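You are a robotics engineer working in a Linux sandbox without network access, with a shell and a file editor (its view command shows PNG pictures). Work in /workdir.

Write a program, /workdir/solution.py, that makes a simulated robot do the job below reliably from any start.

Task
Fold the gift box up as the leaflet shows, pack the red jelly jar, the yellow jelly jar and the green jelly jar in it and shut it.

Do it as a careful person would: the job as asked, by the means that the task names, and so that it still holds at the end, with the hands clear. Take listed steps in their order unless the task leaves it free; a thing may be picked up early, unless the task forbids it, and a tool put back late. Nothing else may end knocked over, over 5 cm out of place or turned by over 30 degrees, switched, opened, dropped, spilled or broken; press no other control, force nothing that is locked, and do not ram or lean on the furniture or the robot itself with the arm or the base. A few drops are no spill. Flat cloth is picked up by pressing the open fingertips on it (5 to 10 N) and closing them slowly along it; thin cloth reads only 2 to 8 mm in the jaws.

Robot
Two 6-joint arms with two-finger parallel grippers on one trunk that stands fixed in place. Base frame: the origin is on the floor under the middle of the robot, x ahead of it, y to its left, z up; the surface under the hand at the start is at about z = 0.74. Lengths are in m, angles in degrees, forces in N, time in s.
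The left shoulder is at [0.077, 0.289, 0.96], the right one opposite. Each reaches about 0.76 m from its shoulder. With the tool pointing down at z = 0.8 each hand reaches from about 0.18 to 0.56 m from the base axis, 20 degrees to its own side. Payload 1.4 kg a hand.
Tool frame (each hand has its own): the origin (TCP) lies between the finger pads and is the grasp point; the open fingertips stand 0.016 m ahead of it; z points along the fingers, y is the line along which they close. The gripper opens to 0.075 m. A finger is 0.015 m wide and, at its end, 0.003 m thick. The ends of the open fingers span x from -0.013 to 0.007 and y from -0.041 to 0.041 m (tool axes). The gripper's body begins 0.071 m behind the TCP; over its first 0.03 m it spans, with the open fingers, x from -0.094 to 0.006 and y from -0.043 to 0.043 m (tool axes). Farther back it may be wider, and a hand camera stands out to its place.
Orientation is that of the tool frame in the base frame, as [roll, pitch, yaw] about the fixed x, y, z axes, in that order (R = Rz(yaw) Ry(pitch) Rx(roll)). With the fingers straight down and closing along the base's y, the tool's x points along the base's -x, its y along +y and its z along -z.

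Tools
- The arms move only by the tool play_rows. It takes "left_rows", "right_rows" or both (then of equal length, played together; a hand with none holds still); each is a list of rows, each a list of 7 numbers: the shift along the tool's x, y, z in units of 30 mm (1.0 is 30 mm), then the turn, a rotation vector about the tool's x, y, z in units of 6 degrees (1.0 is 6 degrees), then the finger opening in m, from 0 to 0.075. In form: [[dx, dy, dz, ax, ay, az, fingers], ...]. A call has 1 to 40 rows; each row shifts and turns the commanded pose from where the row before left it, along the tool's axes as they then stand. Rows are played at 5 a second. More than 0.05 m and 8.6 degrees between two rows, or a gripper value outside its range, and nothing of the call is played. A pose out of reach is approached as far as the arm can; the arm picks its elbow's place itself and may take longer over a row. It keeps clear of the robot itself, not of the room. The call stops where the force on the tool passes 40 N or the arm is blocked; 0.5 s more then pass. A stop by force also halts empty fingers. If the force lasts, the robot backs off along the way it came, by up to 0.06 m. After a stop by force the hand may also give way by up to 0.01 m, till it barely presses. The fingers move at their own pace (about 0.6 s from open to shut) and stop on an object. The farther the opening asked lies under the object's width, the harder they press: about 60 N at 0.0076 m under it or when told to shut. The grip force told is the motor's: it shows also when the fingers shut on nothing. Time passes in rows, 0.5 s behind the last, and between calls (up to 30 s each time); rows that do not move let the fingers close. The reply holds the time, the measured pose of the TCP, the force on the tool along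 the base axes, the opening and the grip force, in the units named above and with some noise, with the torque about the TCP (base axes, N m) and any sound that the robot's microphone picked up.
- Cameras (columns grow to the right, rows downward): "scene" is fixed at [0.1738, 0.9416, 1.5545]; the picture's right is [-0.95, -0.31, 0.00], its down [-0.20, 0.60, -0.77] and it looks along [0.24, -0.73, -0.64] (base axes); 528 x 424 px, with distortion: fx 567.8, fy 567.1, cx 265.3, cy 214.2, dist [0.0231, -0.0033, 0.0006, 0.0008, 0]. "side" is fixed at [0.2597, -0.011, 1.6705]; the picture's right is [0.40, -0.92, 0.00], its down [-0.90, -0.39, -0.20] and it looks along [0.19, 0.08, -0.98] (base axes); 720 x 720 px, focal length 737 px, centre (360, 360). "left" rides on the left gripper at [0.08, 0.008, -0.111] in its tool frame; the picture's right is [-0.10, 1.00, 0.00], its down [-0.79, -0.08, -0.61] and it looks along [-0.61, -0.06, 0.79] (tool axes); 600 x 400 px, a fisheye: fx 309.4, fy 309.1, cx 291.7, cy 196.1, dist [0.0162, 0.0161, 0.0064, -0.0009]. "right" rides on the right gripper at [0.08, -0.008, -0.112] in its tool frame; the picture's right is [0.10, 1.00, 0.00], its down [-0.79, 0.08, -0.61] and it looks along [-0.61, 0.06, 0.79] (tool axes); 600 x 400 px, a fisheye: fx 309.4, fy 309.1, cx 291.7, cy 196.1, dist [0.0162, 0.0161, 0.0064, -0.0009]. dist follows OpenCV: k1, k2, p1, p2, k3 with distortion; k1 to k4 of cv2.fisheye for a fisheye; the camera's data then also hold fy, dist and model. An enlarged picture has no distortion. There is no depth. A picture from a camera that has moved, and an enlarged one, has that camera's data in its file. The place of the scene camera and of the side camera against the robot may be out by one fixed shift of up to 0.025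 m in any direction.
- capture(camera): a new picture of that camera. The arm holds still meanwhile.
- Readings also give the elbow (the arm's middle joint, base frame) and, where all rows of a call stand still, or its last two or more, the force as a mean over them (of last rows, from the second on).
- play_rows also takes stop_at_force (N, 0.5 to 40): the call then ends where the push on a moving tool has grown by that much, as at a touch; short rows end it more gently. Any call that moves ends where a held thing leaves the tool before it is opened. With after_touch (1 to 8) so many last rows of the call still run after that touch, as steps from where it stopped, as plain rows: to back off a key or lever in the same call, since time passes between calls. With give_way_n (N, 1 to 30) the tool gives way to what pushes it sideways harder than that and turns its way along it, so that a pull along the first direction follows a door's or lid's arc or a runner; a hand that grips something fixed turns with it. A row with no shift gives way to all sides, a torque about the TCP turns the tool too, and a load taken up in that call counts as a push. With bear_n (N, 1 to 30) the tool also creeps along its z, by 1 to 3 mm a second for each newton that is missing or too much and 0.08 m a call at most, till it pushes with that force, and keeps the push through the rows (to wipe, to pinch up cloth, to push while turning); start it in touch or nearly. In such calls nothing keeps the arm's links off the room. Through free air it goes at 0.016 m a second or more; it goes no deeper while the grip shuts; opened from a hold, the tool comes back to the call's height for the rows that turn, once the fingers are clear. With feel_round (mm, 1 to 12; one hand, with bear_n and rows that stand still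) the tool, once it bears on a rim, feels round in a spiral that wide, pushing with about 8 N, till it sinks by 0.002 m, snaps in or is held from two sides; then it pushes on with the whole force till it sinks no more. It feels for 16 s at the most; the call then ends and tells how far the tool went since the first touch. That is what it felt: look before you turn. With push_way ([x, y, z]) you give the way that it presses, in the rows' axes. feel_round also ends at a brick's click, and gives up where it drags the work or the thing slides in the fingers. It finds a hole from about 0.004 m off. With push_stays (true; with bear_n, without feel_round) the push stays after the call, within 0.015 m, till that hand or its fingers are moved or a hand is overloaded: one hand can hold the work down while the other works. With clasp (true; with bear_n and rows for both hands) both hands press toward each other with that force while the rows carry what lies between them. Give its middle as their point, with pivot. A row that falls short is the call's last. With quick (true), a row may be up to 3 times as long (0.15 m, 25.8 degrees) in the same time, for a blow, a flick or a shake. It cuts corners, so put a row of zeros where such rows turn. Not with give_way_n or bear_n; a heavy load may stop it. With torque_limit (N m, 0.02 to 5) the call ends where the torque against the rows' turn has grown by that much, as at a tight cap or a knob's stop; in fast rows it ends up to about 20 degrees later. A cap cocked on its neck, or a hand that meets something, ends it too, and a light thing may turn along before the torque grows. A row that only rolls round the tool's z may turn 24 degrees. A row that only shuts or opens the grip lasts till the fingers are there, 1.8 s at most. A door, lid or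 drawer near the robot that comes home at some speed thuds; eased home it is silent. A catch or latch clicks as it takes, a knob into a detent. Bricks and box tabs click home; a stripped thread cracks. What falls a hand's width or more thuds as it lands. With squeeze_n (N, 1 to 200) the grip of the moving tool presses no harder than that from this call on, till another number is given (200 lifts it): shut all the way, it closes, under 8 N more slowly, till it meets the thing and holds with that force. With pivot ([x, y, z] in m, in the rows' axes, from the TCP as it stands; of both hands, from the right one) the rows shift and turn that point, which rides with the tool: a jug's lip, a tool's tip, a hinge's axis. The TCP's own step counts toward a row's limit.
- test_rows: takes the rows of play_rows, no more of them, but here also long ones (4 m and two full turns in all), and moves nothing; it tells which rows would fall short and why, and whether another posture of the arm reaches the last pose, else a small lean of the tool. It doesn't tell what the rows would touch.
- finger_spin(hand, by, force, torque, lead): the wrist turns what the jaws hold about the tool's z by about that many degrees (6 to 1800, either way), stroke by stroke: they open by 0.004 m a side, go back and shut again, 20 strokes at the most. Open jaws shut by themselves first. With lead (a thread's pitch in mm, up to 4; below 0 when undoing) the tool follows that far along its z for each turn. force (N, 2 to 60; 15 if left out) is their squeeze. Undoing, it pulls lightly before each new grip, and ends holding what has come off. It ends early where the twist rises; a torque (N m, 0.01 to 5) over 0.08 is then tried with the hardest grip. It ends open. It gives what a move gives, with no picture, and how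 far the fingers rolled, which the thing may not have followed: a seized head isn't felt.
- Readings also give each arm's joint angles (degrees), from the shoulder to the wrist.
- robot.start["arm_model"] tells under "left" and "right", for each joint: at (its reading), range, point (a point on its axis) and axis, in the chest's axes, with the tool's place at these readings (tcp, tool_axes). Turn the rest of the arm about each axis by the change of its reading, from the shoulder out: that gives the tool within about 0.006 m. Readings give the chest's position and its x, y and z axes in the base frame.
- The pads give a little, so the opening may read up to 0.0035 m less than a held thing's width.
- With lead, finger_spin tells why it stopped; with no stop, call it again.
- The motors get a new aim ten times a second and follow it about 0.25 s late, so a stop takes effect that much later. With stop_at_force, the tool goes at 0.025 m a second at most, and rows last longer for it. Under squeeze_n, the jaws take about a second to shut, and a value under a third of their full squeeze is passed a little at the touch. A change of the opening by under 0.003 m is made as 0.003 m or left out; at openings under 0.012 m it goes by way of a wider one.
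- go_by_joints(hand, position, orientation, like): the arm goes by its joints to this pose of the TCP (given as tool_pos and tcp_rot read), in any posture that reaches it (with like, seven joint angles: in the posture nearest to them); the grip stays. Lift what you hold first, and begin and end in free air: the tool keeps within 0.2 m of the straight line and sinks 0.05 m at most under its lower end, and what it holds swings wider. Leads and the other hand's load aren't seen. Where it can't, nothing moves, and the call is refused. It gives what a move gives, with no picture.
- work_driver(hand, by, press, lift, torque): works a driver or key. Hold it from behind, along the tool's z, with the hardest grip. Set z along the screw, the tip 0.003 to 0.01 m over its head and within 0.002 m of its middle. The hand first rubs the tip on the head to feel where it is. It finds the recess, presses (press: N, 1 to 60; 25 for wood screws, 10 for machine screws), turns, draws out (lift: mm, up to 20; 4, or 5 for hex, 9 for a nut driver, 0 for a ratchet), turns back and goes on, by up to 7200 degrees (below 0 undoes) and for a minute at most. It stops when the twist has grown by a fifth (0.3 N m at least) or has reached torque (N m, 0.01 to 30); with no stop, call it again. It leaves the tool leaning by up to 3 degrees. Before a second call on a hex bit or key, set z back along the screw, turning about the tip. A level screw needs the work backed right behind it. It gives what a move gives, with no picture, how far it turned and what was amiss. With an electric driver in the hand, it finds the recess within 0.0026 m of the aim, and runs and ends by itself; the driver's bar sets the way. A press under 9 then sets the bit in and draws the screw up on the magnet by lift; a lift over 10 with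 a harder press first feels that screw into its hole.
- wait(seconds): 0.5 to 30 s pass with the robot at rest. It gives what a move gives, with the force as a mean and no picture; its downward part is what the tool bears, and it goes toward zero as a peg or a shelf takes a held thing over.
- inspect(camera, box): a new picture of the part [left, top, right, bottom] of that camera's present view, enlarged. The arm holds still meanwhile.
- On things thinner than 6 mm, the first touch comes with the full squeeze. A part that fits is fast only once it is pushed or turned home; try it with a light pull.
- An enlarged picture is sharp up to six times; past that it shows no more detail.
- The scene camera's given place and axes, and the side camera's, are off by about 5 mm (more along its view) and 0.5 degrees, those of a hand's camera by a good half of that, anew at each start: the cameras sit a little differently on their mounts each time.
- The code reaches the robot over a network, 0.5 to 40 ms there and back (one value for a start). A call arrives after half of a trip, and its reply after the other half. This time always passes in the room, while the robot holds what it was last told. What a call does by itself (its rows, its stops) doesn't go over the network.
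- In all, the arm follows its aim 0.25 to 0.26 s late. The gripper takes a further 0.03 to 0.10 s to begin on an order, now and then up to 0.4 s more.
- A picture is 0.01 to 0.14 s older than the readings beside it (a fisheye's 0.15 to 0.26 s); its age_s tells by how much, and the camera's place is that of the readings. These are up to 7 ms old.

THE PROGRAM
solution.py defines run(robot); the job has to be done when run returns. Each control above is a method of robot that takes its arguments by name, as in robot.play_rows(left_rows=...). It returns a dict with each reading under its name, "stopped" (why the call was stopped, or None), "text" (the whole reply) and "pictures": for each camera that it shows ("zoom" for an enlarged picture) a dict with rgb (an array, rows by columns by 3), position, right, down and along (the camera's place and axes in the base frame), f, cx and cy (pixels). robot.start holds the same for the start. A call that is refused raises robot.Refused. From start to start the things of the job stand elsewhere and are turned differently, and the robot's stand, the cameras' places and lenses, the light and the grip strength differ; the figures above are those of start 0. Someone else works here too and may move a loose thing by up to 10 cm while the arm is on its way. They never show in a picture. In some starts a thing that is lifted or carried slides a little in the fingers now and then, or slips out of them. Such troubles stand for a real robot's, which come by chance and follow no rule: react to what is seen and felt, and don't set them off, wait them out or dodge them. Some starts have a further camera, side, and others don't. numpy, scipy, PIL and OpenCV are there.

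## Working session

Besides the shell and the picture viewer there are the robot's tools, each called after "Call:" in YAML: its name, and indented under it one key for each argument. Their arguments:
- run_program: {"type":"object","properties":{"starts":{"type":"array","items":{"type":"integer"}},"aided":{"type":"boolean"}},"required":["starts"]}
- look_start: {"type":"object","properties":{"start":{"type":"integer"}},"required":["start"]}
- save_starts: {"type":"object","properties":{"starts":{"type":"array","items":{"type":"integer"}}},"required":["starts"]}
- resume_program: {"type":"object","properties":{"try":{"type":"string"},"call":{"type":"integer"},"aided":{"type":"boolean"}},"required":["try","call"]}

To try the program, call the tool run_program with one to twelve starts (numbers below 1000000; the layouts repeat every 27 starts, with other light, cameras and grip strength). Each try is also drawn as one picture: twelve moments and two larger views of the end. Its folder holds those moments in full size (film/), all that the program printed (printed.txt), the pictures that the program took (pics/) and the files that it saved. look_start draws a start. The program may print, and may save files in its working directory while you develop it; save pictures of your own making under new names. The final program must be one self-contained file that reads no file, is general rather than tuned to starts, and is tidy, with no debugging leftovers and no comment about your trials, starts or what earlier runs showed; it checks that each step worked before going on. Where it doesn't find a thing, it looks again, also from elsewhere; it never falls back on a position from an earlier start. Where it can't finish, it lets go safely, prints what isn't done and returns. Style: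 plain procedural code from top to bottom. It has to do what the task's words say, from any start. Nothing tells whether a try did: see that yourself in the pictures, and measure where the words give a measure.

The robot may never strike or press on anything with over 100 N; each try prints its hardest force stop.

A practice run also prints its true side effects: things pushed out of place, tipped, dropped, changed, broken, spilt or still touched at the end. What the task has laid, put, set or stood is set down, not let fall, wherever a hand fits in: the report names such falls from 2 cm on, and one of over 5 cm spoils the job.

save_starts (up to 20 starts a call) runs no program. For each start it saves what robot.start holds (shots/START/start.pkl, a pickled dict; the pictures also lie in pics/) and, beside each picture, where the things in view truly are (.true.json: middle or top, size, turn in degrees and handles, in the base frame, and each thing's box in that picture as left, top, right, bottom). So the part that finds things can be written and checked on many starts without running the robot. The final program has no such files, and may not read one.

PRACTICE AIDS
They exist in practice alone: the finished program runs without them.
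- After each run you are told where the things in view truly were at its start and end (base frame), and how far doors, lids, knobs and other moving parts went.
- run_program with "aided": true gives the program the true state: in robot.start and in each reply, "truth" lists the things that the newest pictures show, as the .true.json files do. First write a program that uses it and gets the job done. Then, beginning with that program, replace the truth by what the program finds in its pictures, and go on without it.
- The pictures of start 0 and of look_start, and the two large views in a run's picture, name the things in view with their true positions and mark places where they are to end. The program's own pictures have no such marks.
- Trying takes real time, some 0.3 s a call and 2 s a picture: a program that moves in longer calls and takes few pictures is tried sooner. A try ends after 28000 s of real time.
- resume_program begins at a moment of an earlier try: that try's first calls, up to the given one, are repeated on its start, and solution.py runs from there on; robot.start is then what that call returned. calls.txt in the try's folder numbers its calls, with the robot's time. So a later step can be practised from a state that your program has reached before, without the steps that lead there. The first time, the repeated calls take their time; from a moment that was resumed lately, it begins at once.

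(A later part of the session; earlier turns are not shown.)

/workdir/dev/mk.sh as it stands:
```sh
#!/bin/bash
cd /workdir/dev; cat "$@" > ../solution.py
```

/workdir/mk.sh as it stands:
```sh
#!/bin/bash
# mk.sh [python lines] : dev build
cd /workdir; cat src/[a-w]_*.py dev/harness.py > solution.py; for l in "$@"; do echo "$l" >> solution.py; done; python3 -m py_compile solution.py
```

Call:
run_program:
  starts: [16,18,21,23,24,25,26]
  aided: true

```text
start 16: the program ran to its end; ended at 1046 s after 552 calls; force stops 0; side effects: none; picture: runs/111_start16/film.png
truly, at the start (base frame, m): gift box middle [0.469, 0.11, 0.741], turned 9.0 degrees; red jelly jar middle [0.495, -0.151, 0.761], turned 155.0 degrees; gift box inside top [0.469, 0.114, 0.742], turned 9.0 degrees; yellow jelly jar middle [0.404, -0.191, 0.761], turned 135.0 degrees; green jelly jar middle [0.584, -0.109, 0.761], turned 75.0 degrees; gift box left wall top middle [0.32, 0.085, 0.741], turned to -0.0 degrees (shut 90.0, open 0.0); gift box left outer wall middle [0.351, 0.09, 0.741], turned to -0.0 degrees (shut 90.0, open 0.0); gift box left inner wall middle [0.29, 0.08, 0.741], turned to -0.0 degrees (shut 90.0, open 0.0); gift box left back ear middle [0.347, 0.169, 0.741], turned to -0.0 degrees (shut 90.0, open 0.0); gift box left front ear middle [0.373, 0.015, 0.741], turned to -0.0 degrees (shut 90.0, open 0.0); gift box left lid wing middle [0.34, 0.251, 0.741], turned to -0.0 degrees (shut 90.0, open 0.0); gift box back wall middle [0.456, 0.189, 0.741], turned to -0.0 degrees (shut 90.0, open 0.0); gift box front wall middle [0.482, 0.031, 0.741], turned to -0.0 degrees (shut 90.0, open 0.0); gift box lid middle [0.443, 0.267, 0.741], turned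 to -0.0 degrees (shut 90.0, open 0.0); gift box tuck flap middle [0.431, 0.341, 0.741], turned to 0.0 degrees (shut 90.0, open 0.0); gift box right back ear middle [0.566, 0.205, 0.741], turned to -0.0 degrees (shut 90.0, open 0.0)
truly, at the end (base frame, m): gift box middle [0.4, 0.041, 0.741], turned -90.0 degrees; red jelly jar middle [0.399, 0.088, 0.763], turned -131.0 degrees; gift box inside top [0.404, 0.041, 0.742], turned -90.0 degrees; yellow jelly jar middle [0.398, 0.044, 0.763], turned 162.0 degrees; green jelly jar middle [0.399, -0.007, 0.763], turned 145.0 degrees; gift box left wall top middle [0.4, 0.129, 0.799], turned to 89.3 degrees (shut 90.0, open 0.0); gift box left front ear middle [0.37, 0.129, 0.769], turned to 89.4 degrees (shut 90.0, open 0.0); gift box left outer wall middle [0.4, 0.132, 0.77], turned to 89.5 degrees (shut 90.0, open 0.0); gift box left inner wall middle [0.4, 0.126, 0.771], turned to 90.0 degrees (shut 90.0, open 0.0); gift box left lid wing middle [0.399, 0.12, 0.776], turned to 98.2 degrees (shut 90.0, open 0.0); gift box left back ear middle [0.428, 0.129, 0.768], turned to 89.5 degrees (shut 90.0, open 0.0); gift box right wall top middle [0.401, -0.048, 0.799], turned to 89.8 degrees (shut 90.0, open 0.0); gift box lid middle [0.4, 0.041, 0.797], turned to 91.1 degrees (shut 90.0, open 0.0); gift box right front ear middle [0.372, -0.048, 0.769], turned to 89.4 degrees (shut 90.0, open 0.0); gift box front wall middle [0.349, 0.04, 0.77], turned to 89.1 degrees (shut 90.0, open 0.0); gift box tuck flap middle [0.351, 0.04, 0.769], turned to 88.5 degrees (shut 90.0, open 0.0)
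truly, parts that move: gift box left wall top turns from 90 (shut) to 0 (open) degrees: -0 at the start, -0.1 to 96.6 on the way, 89.3 at the end; gift box left outer wall turns from 90 (shut) to 0 (open) degrees: -0 at the start, -0.1 to 90 on the way, 89.5 at the end; gift box left inner wall turns from 90 (shut) to 0 (open) degrees: -0 at the start, -0.1 to 109 on the way, 90 at the end; gift box left back ear turns from 90 (shut) to 0 (open) degrees: -0 at the start, -8.4 to 165.7 on the way, 89.5 at the end; gift box left front ear turns from 90 (shut) to 0 (open) degrees: -0 at the start, -19.9 to 168.1 on the way, 89.4 at the end; gift box left lid wing turns from 90 (shut) to 0 (open) degrees: -0 at the start, -0 to 171 on the way, 98.2 at the end; gift box back wall turns from 90 (shut) to 0 (open) degrees: -0 at the start, -0.1 to 144.7 on the way, 91.3 at the end; gift box front wall turns from 90 (shut) to 0 (open) degrees: -0 at the start, -0 to 146.4 on the way, 89.1 at the end
:1656 ['stopped in row 4 (right hand): the held thing left the tool; the commanded pose is now the measured one']
#40 shut_lid lid=91 | c [400.  41.] -90.1 | tuck=84 | err [-1.1 -1.3] 0.0 bkE++5 frE-+4 sh 1.00 
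      @551 t1045
      @551 t1045
DONE
fr=90 bk=89 lid=91 tuck=43 frE+=89 bkE+=90 wing+=99 outer+=90 top+=90 inner+=90 frE-=89 bkE-=89 wing-=98 outer-=90 top-=89 inner-=90
cpu 26 real 625

start 18: the program ran to its end; ended at 1122 s after 596 calls; force stops 0; side effects: none; picture: runs/111_start18/film.png
truly, at the start (base frame, m): gift box middle [0.446, 0.103, 0.741], turned -112.0 degrees; red jelly jar middle [0.353, -0.189, 0.761], turned 41.0 degrees; gift box inside top [0.45, 0.102, 0.742], turned -112.0 degrees; yellow jelly jar middle [0.648, -0.108, 0.761], turned -123.0 degrees; green jelly jar middle [0.451, -0.12, 0.761], turned 62.0 degrees; gift box right inner wall middle [0.378, -0.065, 0.741], turned to -0.0 degrees (shut 90.0, open 0.0); gift box right wall top middle [0.389, -0.037, 0.741], turned to -0.0 degrees (shut 90.0, open 0.0); gift box front wall middle [0.372, 0.133, 0.741], turned to -0.0 degrees (shut 90.0, open 0.0); gift box right front ear middle [0.332, 0.03, 0.741], turned to -0.0 degrees (shut 90.0, open 0.0); gift box right outer wall middle [0.401, -0.008, 0.741], turned to 0.0 degrees (shut 90.0, open 0.0); gift box right back ear middle [0.477, -0.029, 0.741], turned to -0.0 degrees (shut 90.0, open 0.0); gift box left front ear middle [0.415, 0.235, 0.741], turned to -0.0 degrees (shut 90.0, open 0.0); gift box right lid wing middle [0.555, -0.053, 0.741], turned to -0.0 degrees (shut 90.0, open 0.0); gift box left outer wall middle [0.491, 0.214, 0.741], turned to 0.0 degrees (shut 90.0, open 0.0); gift box back wall middle [0.52, 0.073, 0.741], turned to 0.0 degrees (shut 90.0, open 0.0); gift box left wall top middle [0.503, 0.243, 0.741], turned to -0.0 degrees (shut 90.0, open 0.0)
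truly, at the end (base frame, m): gift box middle [0.403, 0.046, 0.741], turned -89.0 degrees; red jelly jar middle [0.4, 0.096, 0.763], turned 66.0 degrees; gift box inside top [0.407, 0.046, 0.742], turned -89.0 degrees; yellow jelly jar middle [0.4, 0.049, 0.763], turned -34.0 degrees; green jelly jar middle [0.4, 0.001, 0.763], turned 128.0 degrees; gift box left wall top middle [0.401, 0.135, 0.799], turned to 89.2 degrees (shut 90.0, open 0.0); gift box left outer wall middle [0.401, 0.137, 0.77], turned to 89.5 degrees (shut 90.0, open 0.0); gift box left inner wall middle [0.401, 0.132, 0.771], turned to 90.1 degrees (shut 90.0, open 0.0); gift box left lid wing middle [0.401, 0.125, 0.776], turned to 98.9 degrees (shut 90.0, open 0.0); gift box left back ear middle [0.429, 0.135, 0.768], turned to 89.5 degrees (shut 90.0, open 0.0); gift box right wall top middle [0.405, -0.043, 0.799], turned to 88.9 degrees (shut 90.0, open 0.0); cross bar middle [0.458, 0.689, 0.748], turned 0.0 degrees; gift box lid middle [0.403, 0.046, 0.797], turned to 91.1 degrees (shut 90.0, open 0.0); gift box front wall middle [0.352, 0.045, 0.77], turned to 89.1 degrees (shut 90.0, open 0.0); gift box tuck flap middle [0.354, 0.045, 0.769], turned to 88.5 degrees (shut 90.0, open 0.0); gift box right front ear middle [0.376, -0.043, 0.769], turned to 89.4 degrees (shut 90.0, open 0.0)
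truly, parts that move: gift box right inner wall turns from 90 (shut) to 0 (open) degrees: -0 at the start, -0.1 to 106.7 on the way, 90.4 at the end; gift box right wall top turns from 90 (shut) to 0 (open) degrees: -0 at the start, -0 to 102 on the way, 88.9 at the end; gift box front wall turns from 90 (shut) to 0 (open) degrees: -0 at the start, -0 to 150 on the way, 89.1 at the end; gift box right front ear turns from 90 (shut) to 0 (open) degrees: -0 at the start, -27.7 to 167.1 on the way, 89.4 at the end; gift box right outer wall turns from 90 (shut) to 0 (open) degrees: 0 at the start, -0.1 to 90.1 on the way, 89.5 at the end; gift box right back ear turns from 90 (shut) to 0 (open) degrees: -0 at the start, -9.8 to 162.8 on the way, 89.5 at the end; gift box left front ear turns from 90 (shut) to 0 (open) degrees: -0 at the start, -27.7 to 167.2 on the way, 89.4 at the end; gift box right lid wing turns from 90 (shut) to 0 (open) degrees: -0 at the start, -0 to 172 on the way, 99.2 at the end
ut_lid:1656 ['stopped in row 6 (right hand): the held thing left the tool; the commanded pose is now the measured one']
#44 shut_lid lid=91 | c [405.  43.] -89.2 | tuck=84 | err [-0.6 -0.1] -0.1 frE-+3 sh 1.00 
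      @595 t1120
      @595 t1120
DONE
fr=90 bk=89 lid=91 tuck=45 frE+=89 bkE+=89 wing+=99 outer+=90 top+=89 inner+=90 frE-=89 bkE-=90 wing-=99 outer-=90 top-=89 inner-=90
cpu 29 real 651

start 21: the program ran to its end; ended at 1187 s after 594 calls; force stops 0; side effects: none; picture: runs/111_start21/film.png
truly, at the start (base frame, m): gift box middle [0.443, 0.162, 0.741], turned -80.0 degrees; red jelly jar middle [0.374, -0.12, 0.761], turned 40.0 degrees; gift box inside top [0.447, 0.162, 0.742], turned -80.0 degrees; yellow jelly jar middle [0.363, -0.228, 0.761], turned -114.0 degrees; green jelly jar middle [0.595, -0.233, 0.761], turned 6.0 degrees; gift box front wall middle [0.365, 0.148, 0.741], turned to 0.0 degrees (shut 90.0, open 0.0); gift box right front ear middle [0.384, 0.039, 0.741], turned to -0.0 degrees (shut 90.0, open 0.0); gift box right inner wall middle [0.474, -0.018, 0.741], turned to -0.0 degrees (shut 90.0, open 0.0); gift box right wall top middle [0.468, 0.012, 0.741], turned to -0.0 degrees (shut 90.0, open 0.0); gift box left front ear middle [0.347, 0.257, 0.741], turned to -0.0 degrees (shut 90.0, open 0.0); gift box right outer wall middle [0.463, 0.043, 0.741], turned to -0.0 degrees (shut 90.0, open 0.0); gift box left outer wall middle [0.423, 0.28, 0.741], turned to -0.0 degrees (shut 90.0, open 0.0); gift box left wall top middle [0.418, 0.311, 0.741], turned to -0.0 degrees (shut 90.0, open 0.0); gift box back wall middle [0.522, 0.175, 0.741], turned to -0.0 degrees (shut 90.0, open 0.0); gift box left inner wall middle [0.412, 0.341, 0.741], turned to -0.0 degrees (shut 90.0, open 0.0); gift box right back ear middle [0.539, 0.066, 0.741], turned to 0.0 degrees (shut 90.0, open 0.0)
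truly, at the end (base frame, m): gift box middle [0.388, 0.031, 0.741], turned -72.0 degrees; red jelly jar middle [0.367, 0.074, 0.763], turned 117.0 degrees; gift box inside top [0.392, 0.032, 0.742], turned -72.0 degrees; yellow jelly jar middle [0.392, 0.016, 0.763], turned 125.0 degrees; green jelly jar middle [0.404, -0.024, 0.763], turned 112.0 degrees; gift box left wall top middle [0.36, 0.115, 0.799], turned to 89.9 degrees (shut 90.0, open 0.0); gift box left lid wing middle [0.359, 0.105, 0.81], turned to 98.9 degrees (shut 90.0, open 0.0); gift box left outer wall middle [0.359, 0.117, 0.77], turned to 89.5 degrees (shut 90.0, open 0.0); gift box left inner wall middle [0.361, 0.112, 0.771], turned to 89.4 degrees (shut 90.0, open 0.0); gift box left front ear middle [0.333, 0.106, 0.768], turned to 89.5 degrees (shut 90.0, open 0.0); gift box left back ear middle [0.387, 0.124, 0.768], turned to 89.5 degrees (shut 90.0, open 0.0); gift box right lid wing middle [0.409, -0.047, 0.809], turned to 94.2 degrees (shut 90.0, open 0.0); gift box right wall top middle [0.416, -0.053, 0.799], turned to 90.6 degrees (shut 90.0, open 0.0); gift box right front ear middle [0.389, -0.062, 0.768], turned to 89.5 degrees (shut 90.0, open 0.0); gift box tuck flap middle [0.333, 0.013, 0.845], turned to 53.9 degrees (shut 90.0, open 0.0); gift box right outer wall middle [0.416, -0.056, 0.77], turned to 89.5 degrees (shut 90.0, open 0.0)
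truly, parts that move: gift box front wall turns from 90 (shut) to 0 (open) degrees: 0 at the start, 0 to 150.5 on the way, 90.8 at the end; gift box right front ear turns from 90 (shut) to 0 (open) degrees: -0 at the start, -28.1 to 165.9 on the way, 89.5 at the end; gift box right inner wall turns from 90 (shut) to 0 (open) degrees: -0 at the start, -0 to 98.3 on the way, 88.7 at the end; gift box right wall top turns from 90 (shut) to 0 (open) degrees: -0 at the start, -0.2 to 100.2 on the way, 90.6 at the end; gift box left front ear turns from 90 (shut) to 0 (open) degrees: -0 at the start, -28.1 to 166.8 on the way, 89.5 at the end; gift box right outer wall turns from 90 (shut) to 0 (open) degrees: -0 at the start, -0.1 to 90 on the way, 89.5 at the end; gift box left outer wall turns from 90 (shut) to 0 (open) degrees: -0 at the start, -0.2 to 90 on the way, 89.5 at the end; gift box left wall top turns from 90 (shut) to 0 (open) degrees: -0 at the start, -0 to 97 on the way, 89.9 at the end
4 shut_lid  | c [372.  21.] -83.3 |  | err [-1.9 -0.1] 0.2 tuck-5 wing++6 sh 0.99 
      @581 t1149
#45 shut_lid  | c [395.  25.] -72.2 |  | err [-1.5  0.6] 0.1 wing++6 sh 0.97 
      @593 t1186
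NOT DONE: the lid is not shut ['run', 'shut', 'until']
fr=90 bk=91 lid=55 tuck=54 frE+=90 bkE+=90 wing+=94 outer+=90 top+=91 inner+=89 frE-=90 bkE-=90 wing-=99 outer-=90 top-=90 inner-=89
cpu 30 real 682

start 23: the program ran to its end; ended at 1081 s after 565 calls; force stops 0; side effects: none; picture: runs/111_start23/film.png
truly, at the start (base frame, m): gift box middle [0.412, 0.128, 0.741], turned -95.0 degrees; red jelly jar middle [0.345, -0.113, 0.761], turned 53.0 degrees; gift box inside top [0.416, 0.128, 0.742], turned -95.0 degrees; yellow jelly jar middle [0.459, -0.099, 0.761], turned -148.0 degrees; green jelly jar middle [0.479, -0.187, 0.761], turned 122.0 degrees; gift box front wall middle [0.333, 0.134, 0.741], turned to -0.0 degrees (shut 90.0, open 0.0); gift box right front ear middle [0.325, 0.024, 0.741], turned to -0.0 degrees (shut 90.0, open 0.0); gift box left front ear middle [0.343, 0.245, 0.741], turned to -0.0 degrees (shut 90.0, open 0.0); gift box right outer wall middle [0.402, 0.008, 0.741], turned to 0.0 degrees (shut 90.0, open 0.0); gift box right inner wall middle [0.397, -0.053, 0.741], turned to -0.0 degrees (shut 90.0, open 0.0); gift box right wall top middle [0.399, -0.023, 0.741], turned to -0.0 degrees (shut 90.0, open 0.0); gift box left outer wall middle [0.422, 0.247, 0.741], turned to 0.0 degrees (shut 90.0, open 0.0); gift box back wall middle [0.492, 0.121, 0.741], turned to 0.0 degrees (shut 90.0, open 0.0); gift box left wall top middle [0.424, 0.279, 0.741], turned to -0.0 degrees (shut 90.0, open 0.0); gift box right back ear middle [0.481, 0.011, 0.741], turned to -0.0 degrees (shut 90.0, open 0.0); gift box left back ear middle [0.499, 0.232, 0.741], turned to -0.0 degrees (shut 90.0, open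 0.0)
truly, at the end (base frame, m): gift box middle [0.399, 0.041, 0.741], turned -88.0 degrees; red jelly jar middle [0.395, 0.089, 0.763], turned 125.0 degrees; yellow jelly jar middle [0.397, 0.047, 0.763], turned -81.0 degrees; green jelly jar middle [0.399, -0.004, 0.763], turned -160.0 degrees; gift box left wall top middle [0.396, 0.13, 0.799], turned to 89.2 degrees (shut 90.0, open 0.0); gift box left front ear middle [0.367, 0.129, 0.769], turned to 89.4 degrees (shut 90.0, open 0.0); gift box left outer wall middle [0.396, 0.132, 0.77], turned to 89.5 degrees (shut 90.0, open 0.0); gift box left inner wall middle [0.396, 0.127, 0.771], turned to 90.0 degrees (shut 90.0, open 0.0); gift box left lid wing middle [0.396, 0.12, 0.776], turned to 99.0 degrees (shut 90.0, open 0.0); gift box left back ear middle [0.424, 0.131, 0.768], turned to 89.5 degrees (shut 90.0, open 0.0); gift box right wall top middle [0.402, -0.048, 0.799], turned to 88.7 degrees (shut 90.0, open 0.0); gift box lid middle [0.399, 0.041, 0.797], turned to 91.1 degrees (shut 90.0, open 0.0); gift box front wall middle [0.348, 0.039, 0.77], turned to 89.1 degrees (shut 90.0, open 0.0); gift box tuck flap middle [0.35, 0.039, 0.769], turned to 88.5 degrees (shut 90.0, open 0.0); gift box right outer wall middle [0.402, -0.05, 0.77], turned to 89.5 degrees (shut 90.0, open 0.0); gift box right inner wall middle [0.402, -0.045, 0.771], turned to 90.6 degrees (shut 90.0, open 0.0)
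truly, parts that move: gift box front wall turns from 90 (shut) to 0 (open) degrees: -0 at the start, -0 to 146.6 on the way, 89.1 at the end; gift box right front ear turns from 90 (shut) to 0 (open) degrees: -0 at the start, -20.3 to 167.2 on the way, 89.4 at the end; gift box left front ear turns from 90 (shut) to 0 (open) degrees: -0 at the start, -20.3 to 168.2 on the way, 89.4 at the end; gift box right outer wall turns from 90 (shut) to 0 (open) degrees: 0 at the start, -2.1 to 90.3 on the way, 89.5 at the end; gift box right inner wall turns from 90 (shut) to 0 (open) degrees: -0 at the start, -0 to 107.4 on the way, 90.6 at the end; gift box right wall top turns from 90 (shut) to 0 (open) degrees: -0 at the start, -0 to 100.4 on the way, 88.7 at the end; gift box left outer wall turns from 90 (shut) to 0 (open) degrees: 0 at the start, 0 to 90 on the way, 89.5 at the end; gift box back wall turns from 90 (shut) to 0 (open) degrees: 0 at the start, -0.2 to 146.9 on the way, 91.3 at the end
655 ['stopped in row 6 (right hand): the held thing left the tool; the commanded pose is now the measured one']
#39 shut_lid lid=92 | c [400.  41.] -87.9 | tuck=84 | err [-3.  -0.6] -0.0 frE-+3 wing-+3 sh 0.98 
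      @564 t1080
      @564 t1080
DONE
fr=90 bk=89 lid=92 tuck=43 frE+=89 bkE+=89 wing+=99 outer+=90 top+=89 inner+=91 frE-=89 bkE-=90 wing-=99 outer-=90 top-=89 inner-=90
cpu 26 real 628

start 24: the program ran to its end; ended at 1104 s after 576 calls; force stops 0; side effects: none; picture: runs/111_start24/film.png
truly, at the start (base frame, m): gift box middle [0.437, 0.171, 0.741], turned -113.0 degrees; red jelly jar middle [0.408, -0.134, 0.761], turned 66.0 degrees; gift box inside top [0.441, 0.17, 0.742], turned -113.0 degrees; yellow jelly jar middle [0.536, -0.126, 0.761], turned 106.0 degrees; green jelly jar middle [0.62, -0.15, 0.761], turned -114.0 degrees; gift box right front ear middle [0.322, 0.101, 0.741], turned to -0.0 degrees (shut 90.0, open 0.0); gift box right outer wall middle [0.39, 0.061, 0.741], turned to -0.0 degrees (shut 90.0, open 0.0); gift box front wall middle [0.364, 0.203, 0.741], turned to 0.0 degrees (shut 90.0, open 0.0); gift box right wall top middle [0.378, 0.032, 0.741], turned to -0.0 degrees (shut 90.0, open 0.0); gift box right inner wall middle [0.365, 0.004, 0.741], turned to -0.0 degrees (shut 90.0, open 0.0); gift box right back ear middle [0.466, 0.039, 0.741], turned to 0.0 degrees (shut 90.0, open 0.0); gift box back wall middle [0.511, 0.14, 0.741], turned to -0.0 degrees (shut 90.0, open 0.0); gift box left front ear middle [0.409, 0.304, 0.741], turned to -0.0 degrees (shut 90.0, open 0.0); gift box left outer wall middle [0.484, 0.282, 0.741], turned to -0.0 degrees (shut 90.0, open 0.0); gift box right lid wing middle [0.543, 0.013, 0.741], turned to 0.0 degrees (shut 90.0, open 0.0); gift box left wall top middle [0.497, 0.31, 0.741], turned to -0.0 degrees (shut 90.0, open 0.0)
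truly, at the end (base frame, m): gift box middle [0.406, 0.036, 0.741], turned -89.0 degrees; red jelly jar middle [0.402, 0.082, 0.763], turned 146.0 degrees; yellow jelly jar middle [0.402, 0.04, 0.763], turned 176.0 degrees; green jelly jar middle [0.404, -0.007, 0.763], turned -37.0 degrees; gift box left wall top middle [0.405, 0.125, 0.799], turned to 87.7 degrees (shut 90.0, open 0.0); gift box left front ear middle [0.375, 0.124, 0.769], turned to 89.4 degrees (shut 90.0, open 0.0); gift box left outer wall middle [0.404, 0.127, 0.77], turned to 89.5 degrees (shut 90.0, open 0.0); gift box left inner wall middle [0.405, 0.122, 0.771], turned to 91.5 degrees (shut 90.0, open 0.0); gift box left lid wing middle [0.404, 0.115, 0.776], turned to 99.1 degrees (shut 90.0, open 0.0); gift box left back ear middle [0.433, 0.125, 0.768], turned to 89.5 degrees (shut 90.0, open 0.0); gift box right wall top middle [0.408, -0.053, 0.799], turned to 88.3 degrees (shut 90.0, open 0.0); gift box right outer wall middle [0.408, -0.055, 0.77], turned to 89.5 degrees (shut 90.0, open 0.0); gift box right inner wall middle [0.408, -0.05, 0.771], turned to 91.0 degrees (shut 90.0, open 0.0); gift box right lid wing middle [0.408, -0.043, 0.776], turned to 99.1 degrees (shut 90.0, open 0.0); gift box lid middle [0.406, 0.036, 0.797], turned to 91.1 degrees (shut 90.0, open 0.0); gift box front wall middle [0.355, 0.035, 0.77], turned to 89.1 degrees (shut 90.0, open 0.0)
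truly, parts that move: gift box right front ear turns from 90 (shut) to 0 (open) degrees: -0 at the start, -22 to 166.1 on the way, 89.4 at the end; gift box right outer wall turns from 90 (shut) to 0 (open) degrees: -0 at the start, -0.4 to 90 on the way, 89.5 at the end; gift box front wall turns from 90 (shut) to 0 (open) degrees: 0 at the start, 0 to 147.1 on the way, 89.1 at the end; gift box right wall top turns from 90 (shut) to 0 (open) degrees: -0 at the start, -0 to 100.5 on the way, 88.3 at the end; gift box right inner wall turns from 90 (shut) to 0 (open) degrees: -0 at the start, -0 to 104.3 on the way, 91 at the end; gift box right back ear turns from 90 (shut) to 0 (open) degrees: 0 at the start, -12.3 to 168.9 on the way, 89.5 at the end; gift box back wall turns from 90 (shut) to 0 (open) degrees: -0 at the start, -0.1 to 146.6 on the way, 91.3 at the end; gift box left front ear turns from 90 (shut) to 0 (open) degrees: -0 at the start, -22 to 166.9 on the way, 89.4 at the end
1655 ['stopped in row 6 (right hand): the held thing left the tool; the commanded pose is now the measured one']
#41 shut_lid lid=92 | c [404.  37.] -88.6 | tuck=84 | err [-2.1 -0.8] -0.1 bkE++4 frE-+3 sh 1.00 
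      @575 t1103
      @575 t1103
DONE
fr=90 bk=89 lid=92 tuck=43 frE+=89 bkE+=90 wing+=99 outer+=90 top+=88 inner+=91 frE-=89 bkE-=89 wing-=99 outer-=90 top-=88 inner-=92
cpu 27 real 623

start 25: the program ran to its end; ended at 968 s after 500 calls; force stops 0; side effects: none; picture: runs/111_start25/film.png
truly, at the start (base frame, m): gift box middle [0.516, 0.064, 0.741], turned 2.0 degrees; red jelly jar middle [0.421, -0.15, 0.761], turned 63.0 degrees; gift box inside top [0.516, 0.068, 0.742], turned 2.0 degrees; yellow jelly jar middle [0.527, -0.191, 0.761], turned 3.0 degrees; green jelly jar middle [0.592, -0.12, 0.761], turned -48.0 degrees; gift box left inner wall middle [0.334, 0.059, 0.741], turned to -0.0 degrees (shut 90.0, open 0.0); gift box left wall top middle [0.364, 0.06, 0.741], turned to -0.0 degrees (shut 90.0, open 0.0); gift box left back ear middle [0.403, 0.139, 0.741], turned to -0.0 degrees (shut 90.0, open 0.0); gift box left outer wall middle [0.396, 0.061, 0.741], turned to 0.0 degrees (shut 90.0, open 0.0); gift box left lid wing middle [0.407, 0.221, 0.741], turned to -0.0 degrees (shut 90.0, open 0.0); gift box left front ear middle [0.407, -0.017, 0.741], turned to -0.0 degrees (shut 90.0, open 0.0); gift box back wall middle [0.514, 0.144, 0.741], turned to 0.0 degrees (shut 90.0, open 0.0); gift box lid middle [0.511, 0.223, 0.741], turned to -0.0 degrees (shut 90.0, open 0.0); gift box front wall middle [0.518, -0.016, 0.741], turned to -0.0 degrees (shut 90.0, open 0.0); gift box tuck flap middle [0.509, 0.299, 0.741], turned to 0.0 degrees (shut 90.0, open 0.0); gift box right back ear middle [0.624, 0.145, 0.741], turned to -0.0 degrees (shut 90.0, open 0.0)
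truly, at the end (base frame, m): gift box middle [0.408, 0.042, 0.741], turned -88.0 degrees; red jelly jar middle [0.406, 0.09, 0.763], turned 87.0 degrees; gift box inside top [0.412, 0.042, 0.742], turned -88.0 degrees; yellow jelly jar middle [0.406, 0.045, 0.763], turned 81.0 degrees; green jelly jar middle [0.407, -0.003, 0.763], turned 25.0 degrees; gift box left wall top middle [0.406, 0.131, 0.799], turned to 91.1 degrees (shut 90.0, open 0.0); gift box left front ear middle [0.376, 0.13, 0.769], turned to 89.4 degrees (shut 90.0, open 0.0); gift box left outer wall middle [0.406, 0.133, 0.77], turned to 89.5 degrees (shut 90.0, open 0.0); gift box left inner wall middle [0.406, 0.128, 0.771], turned to 88.1 degrees (shut 90.0, open 0.0); gift box left lid wing middle [0.406, 0.121, 0.776], turned to 99.0 degrees (shut 90.0, open 0.0); gift box left back ear middle [0.434, 0.132, 0.768], turned to 89.5 degrees (shut 90.0, open 0.0); gift box right wall top middle [0.411, -0.047, 0.799], turned to 89.4 degrees (shut 90.0, open 0.0); cross bar middle [0.458, 0.689, 0.748], turned 0.0 degrees; gift box right front ear middle [0.381, -0.047, 0.769], turned to 89.4 degrees (shut 90.0, open 0.0); gift box lid middle [0.408, 0.042, 0.797], turned to 91.1 degrees (shut 90.0, open 0.0); gift box front wall middle [0.357, 0.041, 0.77], turned to 89.1 degrees (shut 90.0, open 0.0)
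truly, parts that move: gift box left inner wall turns from 90 (shut) to 0 (open) degrees: -0 at the start, -0.1 to 101.2 on the way, 88.1 at the end; gift box left wall top turns from 90 (shut) to 0 (open) degrees: -0 at the start, -0 to 94.7 on the way, 91.1 at the end; gift box left back ear turns from 90 (shut) to 0 (open) degrees: -0 at the start, -7.6 to 171.2 on the way, 89.5 at the end; gift box left outer wall turns from 90 (shut) to 0 (open) degrees: 0 at the start, 0 to 89.7 on the way, 89.5 at the end; gift box left lid wing turns from 90 (shut) to 0 (open) degrees: -0 at the start, -0 to 172 on the way, 99 at the end; gift box left front ear turns from 90 (shut) to 0 (open) degrees: -0 at the start, -21 to 167.9 on the way, 89.4 at the end; gift box back wall turns from 90 (shut) to 0 (open) degrees: 0 at the start, -0.2 to 144.3 on the way, 91.3 at the end; gift box lid turns from 90 (shut) to 0 (open) degrees: -0 at the start, -41.4 to 91.1 on the way, 91.1 at the end
pped in row 10 (right hand): the held thing left the tool; the commanded pose is now the measured one']
#35 shut_lid bk=92 lid=91 | c [414.  40.] -88.8 | tuck=89 | err [-1.5 -0. ] 0.1 lid+4 frE++4 frE-+3 sh 1.00 
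      @499 t967
      @499 t967
DONE
fr=90 bk=92 lid=91 tuck=44 frE+=89 bkE+=90 wing+=99 outer+=90 top+=89 inner+=90 frE-=89 bkE-=89 wing-=99 outer-=90 top-=91 inner-=88
cpu 25 real 570

start 26: the program ran to its end; ended at 914 s after 485 calls; force stops 0; side effects: none; picture: runs/111_start26/film.png
truly, at the start (base frame, m): gift box middle [0.438, 0.107, 0.741], turned 45.0 degrees; red jelly jar middle [0.297, -0.134, 0.761], turned -21.0 degrees; gift box inside top [0.435, 0.11, 0.742], turned 45.0 degrees; yellow jelly jar middle [0.401, -0.128, 0.761], turned -118.0 degrees; green jelly jar middle [0.334, -0.242, 0.761], turned 156.0 degrees; gift box left back ear middle [0.305, 0.084, 0.741], turned to -0.0 degrees (shut 90.0, open 0.0); gift box left lid wing middle [0.252, 0.147, 0.741], turned to -0.0 degrees (shut 90.0, open 0.0); gift box back wall middle [0.382, 0.164, 0.741], turned to 0.0 degrees (shut 90.0, open 0.0); gift box left outer wall middle [0.353, 0.022, 0.741], turned to 0.0 degrees (shut 90.0, open 0.0); gift box lid middle [0.326, 0.22, 0.741], turned to -0.0 degrees (shut 90.0, open 0.0); gift box left wall top middle [0.331, 0.0, 0.741], turned to -0.0 degrees (shut 90.0, open 0.0); gift box left inner wall middle [0.309, -0.021, 0.741], turned to -0.0 degrees (shut 90.0, open 0.0); gift box left front ear middle [0.415, -0.027, 0.741], turned to -0.0 degrees (shut 90.0, open 0.0); gift box tuck flap middle [0.273, 0.273, 0.741], turned to 0.0 degrees (shut 90.0, open 0.0); gift box front wall middle [0.494, 0.051, 0.741], turned to -0.0 degrees (shut 90.0, open 0.0); gift box right back ear middle [0.461, 0.241, 0.741], turned to -0.0 degrees (shut 90.0, open 0.0)
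truly, at the end (base frame, m): gift box middle [0.425, 0.037, 0.741], turned -87.0 degrees; red jelly jar middle [0.588, -0.119, 0.761], turned -52.0 degrees; gift box inside top [0.429, 0.037, 0.742], turned -87.0 degrees; yellow jelly jar middle [0.514, -0.185, 0.761], turned -131.0 degrees; green jelly jar middle [0.576, -0.18, 0.761], turned 157.0 degrees; gift box left lid wing middle [0.473, 0.144, 0.85], turned to 1.2 degrees (shut 90.0, open 0.0); gift box left wall top middle [0.421, 0.126, 0.799], turned to 85.0 degrees (shut 90.0, open 0.0); gift box left front ear middle [0.392, 0.124, 0.768], turned to 89.4 degrees (shut 90.0, open 0.0); gift box left outer wall middle [0.421, 0.128, 0.77], turned to 89.5 degrees (shut 90.0, open 0.0); gift box left inner wall middle [0.421, 0.123, 0.771], turned to 94.3 degrees (shut 90.0, open 0.0); gift box right inner wall middle [0.434, -0.145, 0.742], turned to 0.4 degrees (shut 90.0, open 0.0); gift box left back ear middle [0.45, 0.127, 0.769], turned to 89.4 degrees (shut 90.0, open 0.0); gift box right wall top middle [0.432, -0.114, 0.741], turned to 0.6 degrees (shut 90.0, open 0.0); gift box right lid wing middle [0.484, -0.064, 0.85], turned to 0.2 degrees (shut 90.0, open 0.0); gift box tuck flap middle [0.473, 0.039, 0.924], turned to 16.4 degrees (shut 90.0, open 0.0); gift box right front ear middle [0.4, -0.051, 0.768], turned to 92.8 degrees (shut 90.0, open 0.0)
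truly, parts that move: gift box left back ear turns from 90 (shut) to 0 (open) degrees: -0 at the start, -6.4 to 172 on the way, 89.4 at the end; gift box left lid wing turns from 90 (shut) to 0 (open) degrees: -0 at the start, -0 to 4.6 on the way, 1.2 at the end; gift box back wall turns from 90 (shut) to 0 (open) degrees: 0 at the start, -0.1 to 143.6 on the way, 88.5 at the end; gift box left outer wall turns from 90 (shut) to 0 (open) degrees: 0 at the start, 0 to 89.9 on the way, 89.5 at the end; gift box lid turns from 90 (shut) to 0 (open) degrees: -0 at the start, -0.1 to 9.3 on the way, 0.1 at the end; gift box left wall top turns from 90 (shut) to 0 (open) degrees: -0 at the start, -0 to 87 on the way, 85 at the end; gift box left inner wall turns from 90 (shut) to 0 (open) degrees: -0 at the start, -0 to 109.5 on the way, 94.3 at the end; gift box left front ear turns from 90 (shut) to 0 (open) degrees: -0 at the start, -9.6 to 167.9 on the way, 89.4 at the end
 0.2 frE-+4 bkE-+6 top--73 inner--48 sh 0.98 
      @457 t854
#30 roll_side  | c [428.  39.] -87.5 |  | err [1.2 0.2] 0.2 frE-+4 bkE-+6 top--72 inner--49 sh 0.98 
      @484 t912
NOT DONE: the left side wall is not locked ['run', 'close_sides', 'until']
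fr=89 bk=88 lid=0 tuck=16 frE+=93 bkE+=90 wing+=0 outer+=0 top+=-0 inner+=-0 frE-=89 bkE-=89 wing-=1 outer-=90 top-=85 inner-=94
cpu 25 real 562
```

```bash
cd /workdir; grep -n -E "roll_side|clinch|@" runs/111_start26/printed.txt | tail -32 | cut -c1-260; echo ------; tail -32 runs/111_start21/printed.txt | cut -c1-260
```

```text
5:      @65 t89
11:      @151 t234
13:      @164 t254
15:      @178 t279
17:      @193 t302
19:      @206 t323
20:      @206 t323
22:      @220 t349
24:      @233 t375
26:      @258 t429
28:      @281 t482
29:      @281 t482
31:      @294 t509
33:      @321 t568
35:      @334 t592
37:      @361 t651
39:      @376 t683
40:#27 roll_side fr=89 bk=83 frE-=89 bkE-=90 outer-=90 top-=80 inner-=100 | c [424.  38.] -89.2 |  | err [ 1.6 -0.4] 0.1 frE-+4 bkE-+6 top--49 inner--55 sh 0.98 
41:      @403 t740
42:#28 roll_side top-=82 inner-=97 | c [425.  38.] -88.6 |  | err [ 0.9 -0.1] 0.1 frE-+4 bkE-+6 top--22 inner--50 sh 0.97 
43:      @430 t797
44:   ! 442 close_sides:1776/roll_side:1372 ['heard: click']
45:#29 roll_side bk=88 top-=86 inner-=93 | c [426.  38.] -88.4 |  | err [1.8 0.1] 0.2 frE-+4 bkE-+6 top--73 inner--48 sh 0.98 
46:      @457 t854
47:#30 roll_side  | c [428.  39.] -87.5 |  | err [1.2 0.2] 0.2 frE-+4 bkE-+6 top--72 inner--49 sh 0.98 
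48:      @484 t912
------
#29 roll_side bk=89 frE+=89 outer+=90 top+=91 inner+=88 | c [431.  39.] -88.1 |  | err [-0.5 -0.7] 0.1 lid+3 sh 0.97 
      @432 t794
      @432 t794
#30 lean_lid_back lid=-20 tuck=10 | c [435.  40.] -87.4 |  | err [-1.3 -0.4] 0.1  sh 1.00 
      @447 t828
#31 place_box  | c [399.  41.] -89.4 |  | err [-0.7  0.2] 0.1  sh 0.97 
      @460 t851
#33 jar red 0.03 seen [0.396 0.083 0.769] true [0.395 0.088 0.763] err [ 0.7 -5.4] 0
#35 jar yellow 0.03 seen [0.397 0.035 0.768] true [0.398 0.039 0.763] err [-0.7 -4.2] 0
#36 jar green 0.04 seen [ 0.598 -0.245  0.759] true [ 0.6   -0.24   0.761] err [-1.6 -4.7] 0
#37 jar green 0.03 seen [0.398 0.036 0.766] true [ 0.398 -0.008  0.763] err [-0.4 44. ] 0
#38 pack bkE+=89 | c [393.  53.] -93.4 |  | err [-0.6  0.7] 0.3  sh 1.00 
      @506 t945
      @506 t945
#39 fold_wing wing+=99 | c [392.  52.] -93.2 |  | err [-0.4  0.3] 0.1 tuck-3 sh 0.98 
      @520 t980
#40 fold_wing wing-=99 | c [392.  52.] -93.3 |  | err [-0.8  0.8] 0.3  sh 0.98 
      @534 t1015
#41 bend_tuck lid=-15 tuck=44 | c [394.  52.] -92.6 |  | err [-1.3  0.4] 0.1  sh 0.98 
      @545 t1040
#42 shut_lid bk=91 lid=31 tuck=66 | c [366.  37.] -93.3 |  | err [-1.6 -0.9] 0.2 tuck+13 bkE++4 sh 0.96 
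      @557 t1077
#43 shut_lid lid=54 tuck=54 wing+=95 | c [353.  20.] -92.6 |  | err [-1.3  0.1] 0.3 tuck-4 bkE++4 wing++6 sh 0.99 
      @569 t1113
#44 shut_lid  | c [372.  21.] -83.3 |  | err [-1.9 -0.1] 0.2 tuck-5 wing++6 sh 0.99 
      @581 t1149
#45 shut_lid  | c [395.  25.] -72.2 |  | err [-1.5  0.6] 0.1 wing++6 sh 0.97 
      @593 t1186
NOT DONE: the lid is not shut ['run', 'shut', 'until']
fr=90 bk=91 lid=55 tuck=54 frE+=90 bkE+=90 wing+=94 outer+=90 top+=91 inner+=89 frE-=90 bkE-=90 wing-=99 outer-=90 top-=90 inner-=89
cpu 30 real 682
                                                                                                                                                                                                                                                                    
```

```bash
cd /workdir && ./mk.sh "CFG.log=True; CFG.trace=True; CFG.pics=True; CFG.stop=after('shut_lid')" && cat pair.sh && cat src/g_cal.py src/h_seejar.py
```

```text
#!/bin/bash
cd /workdir; d=$(ls -d runs/${1}* | tail -1); grep -v '^ *$' $d/printed.txt | sed -E 's/^ +//; s#[a-z_]+:[0-9]+/##g; s/ +/ /g' | awk '/^[0-9]+ [a-z_]+:[0-9]+ /{if(h)print h; h=$0; next} /^[a-z_]+:[0-9]+ /{sub(/^[a-z_]+:[0-9]+ /,""); sub(/ [lr] F\[.*/,""); print h" || "$0; h=""; next} {if(h)print h; h=""; print}' | cut -c1-190

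# ---------------------------------------------------------------- calibrating the arms on the flat blank
CALIBRATION_SPREAD = np.r_[0.02, 0.01, 0.01, 0.05, 0.05, 0.05, [0.04] * 3, [0.004] * 3, [0.005] * 3]


def align_camera(view, shift, swing):
    """Place a camera by the flat blank; gives the view so placed, that pose's precision and the share of outline seen."""
    centre, yaw = S.centre, S.yaw
    search_pose([view], shift, shift, swing)
    back = turn(UP, yaw - S.yaw)
    view = placed(view, [*centre, 0] + back @ (view["position"] - [*S.centre, 0]), back @ camera_axes(view))
    S.centre, S.yaw = centre, yaw
    eye, frames = view["position"], box_frames(centre, yaw, {})
    edges, tangents, sides = visible_edges(view, frames)
    points = edge_points(frames, edges)

    def points_at(x):
        return eye + (points - eye - x[:3]) @ rotmat(x[3:])

    x, precision, _ = snap(lambda x: [(view, points_at, tangents, sides)], np.repeat([0.01, 0.05], 3),
                           reach=20, play_px=0.01)
    view = nudged(view, x)
    return view, precision, outline_share([view])


def survey_poses(hand, count):
    """Varied reachable poses from which the wrist camera sees the flat blank, in an order of short ways."""
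    arm, side, poses = S.arm[hand], SIDE[hand], []
    rng = np.random.default_rng(1)
    for _ in range(3000):
        toward = rng.uniform(-180, 180) if len(poses) % 2 else -side * rng.uniform(0, 100)
        R = lean(toward, rng.uniform(0, 50), -side * rng.uniform(-40, 110))
        sight = R @ [-0.45, 0, 0.89]
        p = on_box(rng.uniform(-100, 100), rng.uniform(-60, 100)) - sight * rng.uniform(0.22, 0.34) - R @ LENS
        ends = np.vstack([p, p + BULK @ R.T])
        if ends[:, 2].min() < 0.85 or sight[2] > -0.6 or ends[:, 0].min() < 0.22 or ends[:, 0].max() > 0.6 \
                or side * p[1] < -0.15 or not reaches(hand, p, R, TCP):
            continue
        q = solve(arm, p, R, TCP)
        if q[2] > 1.5 * LEAST_BEND:
            poses.append(q)
        if len(poses) == count:
            break
    ordered = [arm.goal[:6]]
    while poses:
        ordered.append(poses.pop(int(np.argmin([np.abs(q - ordered[-1]).max() for q in poses]))))
    return ordered[1:]


def fit_arm(arm, touches=()):
    """Set the joint offsets, base shift and camera mount that explain the arm's sightings and touches; gives the misfit."""
    def misfit(x):
        out = []
        for view, weight in arm.sightings:
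            p, R = wrist_camera(arm, view["q"], view["seat"], x[:6], x[6:9], x[9:])
            out.append(weight @ np.r_[p - view["position"], rotvec(R @ camera_axes(view).T)])
        for q, point, height in touches:
            p, R = forward(arm, q + x[:6])[:2]
            out.append([((p + x[6:9] + R @ point)[2] - height) / 0.0006])
        return np.concatenate(out + [x / CALIBRATION_SPREAD])

    fit = least_squares(misfit, np.r_[arm.offset, arm.shift, arm.mount], x_scale=CALIBRATION_SPREAD,
                        loss="soft_l1", f_scale=2.0, ftol=1e-4)
    arm.offset, arm.shift, arm.mount = fit.x[:6], fit.x[6:9], fit.x[9:]
    return np.percentile(np.sqrt(np.mean(fit.fun[:6 * len(arm.sightings)].reshape(-1, 6) ** 2, 1)), 80)


def calibrate(hand):
    """Look at the blank from many poses and learn where this arm truly is; False if the pictures don't agree."""
    arm, misfit, misses = S.arm[hand], np.inf, 0
    arm.sightings = []
    for q in survey_poses(hand, 14):
        play({hand: [np.r_[q, 0.0]]}, step=0.04, hold=SETTLE)
        learn_sag(hand, 0.3)
        view, precision, share = align_camera(wrist_view(hand), *((0.06, 8) if len(arm.sightings) < 3 else (0.02, 3)))
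        if share > 0.8:
            cover = np.linalg.inv(precision) + np.diag(np.repeat([0.0007, 0.0025], 3) ** 2)
            pose = {key: view[key] for key in ("position", "right", "down", "along", "q", "seat")}
            arm.sightings.append((pose, np.linalg.cholesky(np.linalg.inv(cover)).T))
            misfit = fit_arm(arm)
        misses += share <= 0.8
        if misses > 4:
            break
    park(hand)
    return misses <= 4 and misfit < 2


def touch_table(hand, place, R):
    """Lower the fingertips on to a place; gives the joint angles, the point that touches and its true height, or None."""
    point = corner(R, -UP)
    hover({hand: (place + 0.008 * UP, R, point)})
    free, touch = force(hand)[2], None
    for depth in np.arange(-0.006, 0.025, 0.004):
        play({hand: [aim(hand, place - depth * UP, R, point=point)]}, step=0.005, hold=2)
        if force(hand)[2] - free > 6 and where(hand, point)[0][2] > place[2] - depth + 0.002:
            touch = link_angles(hand), point, place[2]
            break
    play({hand: [via(hand, place + height * UP, R, point=point) for height in (0.01, 0.05)]}, step=0.015)
    return touch


def feel_table(hand):
    """Pictures tell a hand's height less well than the rest, so feel for it at a place that is clear of the jars."""
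    def merit(place):
        return min(0.13, *(apart(place, jar) for jar in S.jars.values())) - 0.2 * apart(place, middle)

    middle = np.array([0.42, 0.04 * SIDE[hand], TABLE])
    place = max((p for p in middle + grid(0.03, 0.15, 0.015) if abs(off_blank(p)) > 0.015), key=merit)
    place[2] += CARD / 1000 * (off_blank(place) < 0)
    toward = bearing(place - S.arm[hand].point[0])
    play({hand: [aloft(hand, place)]}, step=0.04)
    touches = [touch_table(hand, place, lean(toward, tilt, toward)) for tilt in (18, 38)]
    fit_arm(S.arm[hand], [touch for touch in touches if touch])
    park(hand)


def find_blank(view):
    """Search the whole table in one view for the flat blank; tells whether it is found."""
    S.centre, S.yaw = np.array([0.43, 0.08]), 0
    search_pose([view], 0.22, 0.3, 180)
    fit_box([view])
    return align_camera(view, 0.04, 4)[2] > 0.7


def table_views():
    """Views of the whole table, each from another place."""
    yield develop(S.robot.start["pictures"]["scene"])
    for y in (0.08, 0.2, -0.05):
        for hand in HANDS:
            view = look_at(hand, np.array([0.44, y, TABLE]), 0.4)
            park(hand)
            yield view


def calibrate_both():
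    """Calibrate both arms on the blank; their cameras must then agree on where it lies."""
    if not all(calibrate(hand) for hand in HANDS):
        return False
    drift = np.mean([S.arm[h].shift for h in HANDS], 0) * [1, 1, 0]
    S.centre = S.centre - drift[:2]
    for arm in S.arm.values():
        arm.shift = arm.shift - drift
        for pose, _ in arm.sightings:
            pose["position"] = pose["position"] - drift
    return locate(watch(), 0.015, 6, {}) > 0.8


def get_bearings():
    """Find the blank and learn from it where the arms truly are."""
    S.angle = dict.fromkeys(PANELS, 0.0)
    for view in table_views():
        try:
            if find_blank(view) and calibrate_both():
                return
        except Trouble as trouble:
            print("Trying again, as %s." % trouble)
            park(*HANDS)
        for arm in S.arm.values():
            arm.offset, arm.shift, arm.mount = np.zeros(6), np.zeros(3), np.zeros(6)
    raise Trouble("the flat box was not found")

# ---------------------------------------------------------------- seeing the jars
JAR = 0.02
STANDING = TABLE + JAR + 0.0015
CIRCLE = np.stack([np.cos(np.arange(36) * np.pi / 18), np.sin(np.arange(36) * np.pi / 18), np.zeros(36)], 1)
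SWEEP = [np.array([x, y, TABLE]) for x, y in
         ((0.5, -0.17), (0.33, -0.17), (0.65, -0.08), (0.58, -0.3), (0.45, 0.03), (0.58, 0.2), (0.38, 0.3))]


def tinted(view, colour):
    """The view with a channel that shows one jar's colour, by how far it lies from the colours of table and card."""
    warm, pale = view["warm"], view["pale"]
    tint = {"red": 0.4 * (warm - 0.1 - np.maximum(1.3 * pale, 0.6 * pale)),
            "yellow": np.minimum(0.6 * (pale - 0.12 - 0.7 * warm), 2 * warm),
            "green": np.minimum(-1.2 * (warm + 0.02), 0.42 * (0.6 * np.maximum(pale, 0) - warm - 0.06))}[colour]
    return {**view, "jar": np.clip(tint, 0, 0.2)}


def jar_outline(view, middle):
    """Points of a standing jar's outline and of its lid's near edge in a view, their tangents and their inner sides."""
    eye = view["position"] - middle
    facing = CIRCLE @ eye > JAR
    points, tangents = [], []
    for end in (1, -1):
        rim = facing != (end * eye[2] > JAR)
        points += list(JAR * (CIRCLE[rim] + end * UP))
        tangents += list(np.cross(UP, CIRCLE[rim]))
    for i in np.flatnonzero(facing != np.roll(facing, 1)):
        points += [JAR * (CIRCLE[i] + h * UP) for h in np.linspace(-0.85, 0.85, 7)]
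        tangents += [UP] * 7
    points, tangents = middle + np.array(points), np.array(tangents)
    pixels, normals, _ = across(view, points, tangents)
    sides, lid = np.sign(((project(view, middle)[0] - pixels) * normals).sum(1)), CIRCLE[facing]
    return (np.vstack([points, middle + JAR * (lid + UP)]), np.vstack([tangents, np.cross(UP, lid)]),
            np.r_[sides, np.zeros(len(lid))])


def fit_jar(view, middle):
    """Refine the place of a jar's middle; gives it and the share of the outline that is seen."""
    def edges_at(x):
        points, tangents, sides = jar_outline(view, middle + x)
        return [(view, lambda y: points + y - x, tangents, sides)]

    x, _, share = snap(edges_at, np.array([0.01, 0.01, 0.004]), "jar", reach=14, play_px=1.0)
    return middle + x, share


def spot_jar(view, colour, around, half):
    """Where the middle of a jar stands within half of a place, or None."""
    view, places = tinted(view, colour), np.array([*around[:2], STANDING]) + grid(half, half, 0.005)
    probes = np.vstack([0.014 * CIRCLE[::6] + 0.018 * UP, 0.014 * CIRCLE[3::6] + 0.004 * UP,
                        0.012 * CIRCLE[::9] - 0.012 * UP, 0.045 * CIRCLE[::6]])
    pixels, depth = project(view, places[:, None] + probes)
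    tint = read(cv2.blur(view["jar"], (3, 3)), pixels) * in_picture(view, pixels, depth)
    on, off = tint[:, :-6], tint[:, -6:]
    score = (on.mean(1) - off.mean(1)) * ((on > 0.14).sum(1) > 2)
    if score.max() < 0.045:
        return None
    best = places[score.argmax()]
    away = turn(UP, bearing(best - view["position"]))[:, 0]
    middle, share = max((fit_jar(view, best + d * away) for d in np.linspace(-0.018, 0.018, 5)), key=lambda fit: fit[1])
    return middle if share > 0.33 else None


def look_at(hand, place, distance=0.33):
    """A view of a place on the table from one hand's camera."""
    shoulder = S.arm[hand].point[0] * [1, 1, 0] + place * UP
    toward, far = bearing(place - shoulder), np.clip(apart(place, shoulder), 0.33, 0.75)
    target, tilt = shoulder + far * turn(UP, toward)[:, 0], np.interp(far, [0.3, 0.45, 0.75], [0, 18, 33])
    play({hand: [aloft(hand), viewpoint(hand, target, toward, tilt, distance, WIDE)]}, step=0.04, hold=SETTLE)
    return wrist_view(hand)


def find_jar(colour, guess=None):
    """Look for a jar where it is thought to be, then all over the table, till it is seen from close by."""
    for place in ([] if guess is None else [guess]) + SWEEP:
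        for _ in range(3):
            hand = "right" if place[1] < 0.15 else "left"
            aimed, place = place, spot_jar(look_at(hand, place), colour, place, 0.25)
            if hand == "left":
                park(hand)
            if place is None:
                break
            if apart(place, aimed) < 0.04:
                S.jars[colour] = place
                return
    raise Trouble("the %s jar was not found" % colour)
```

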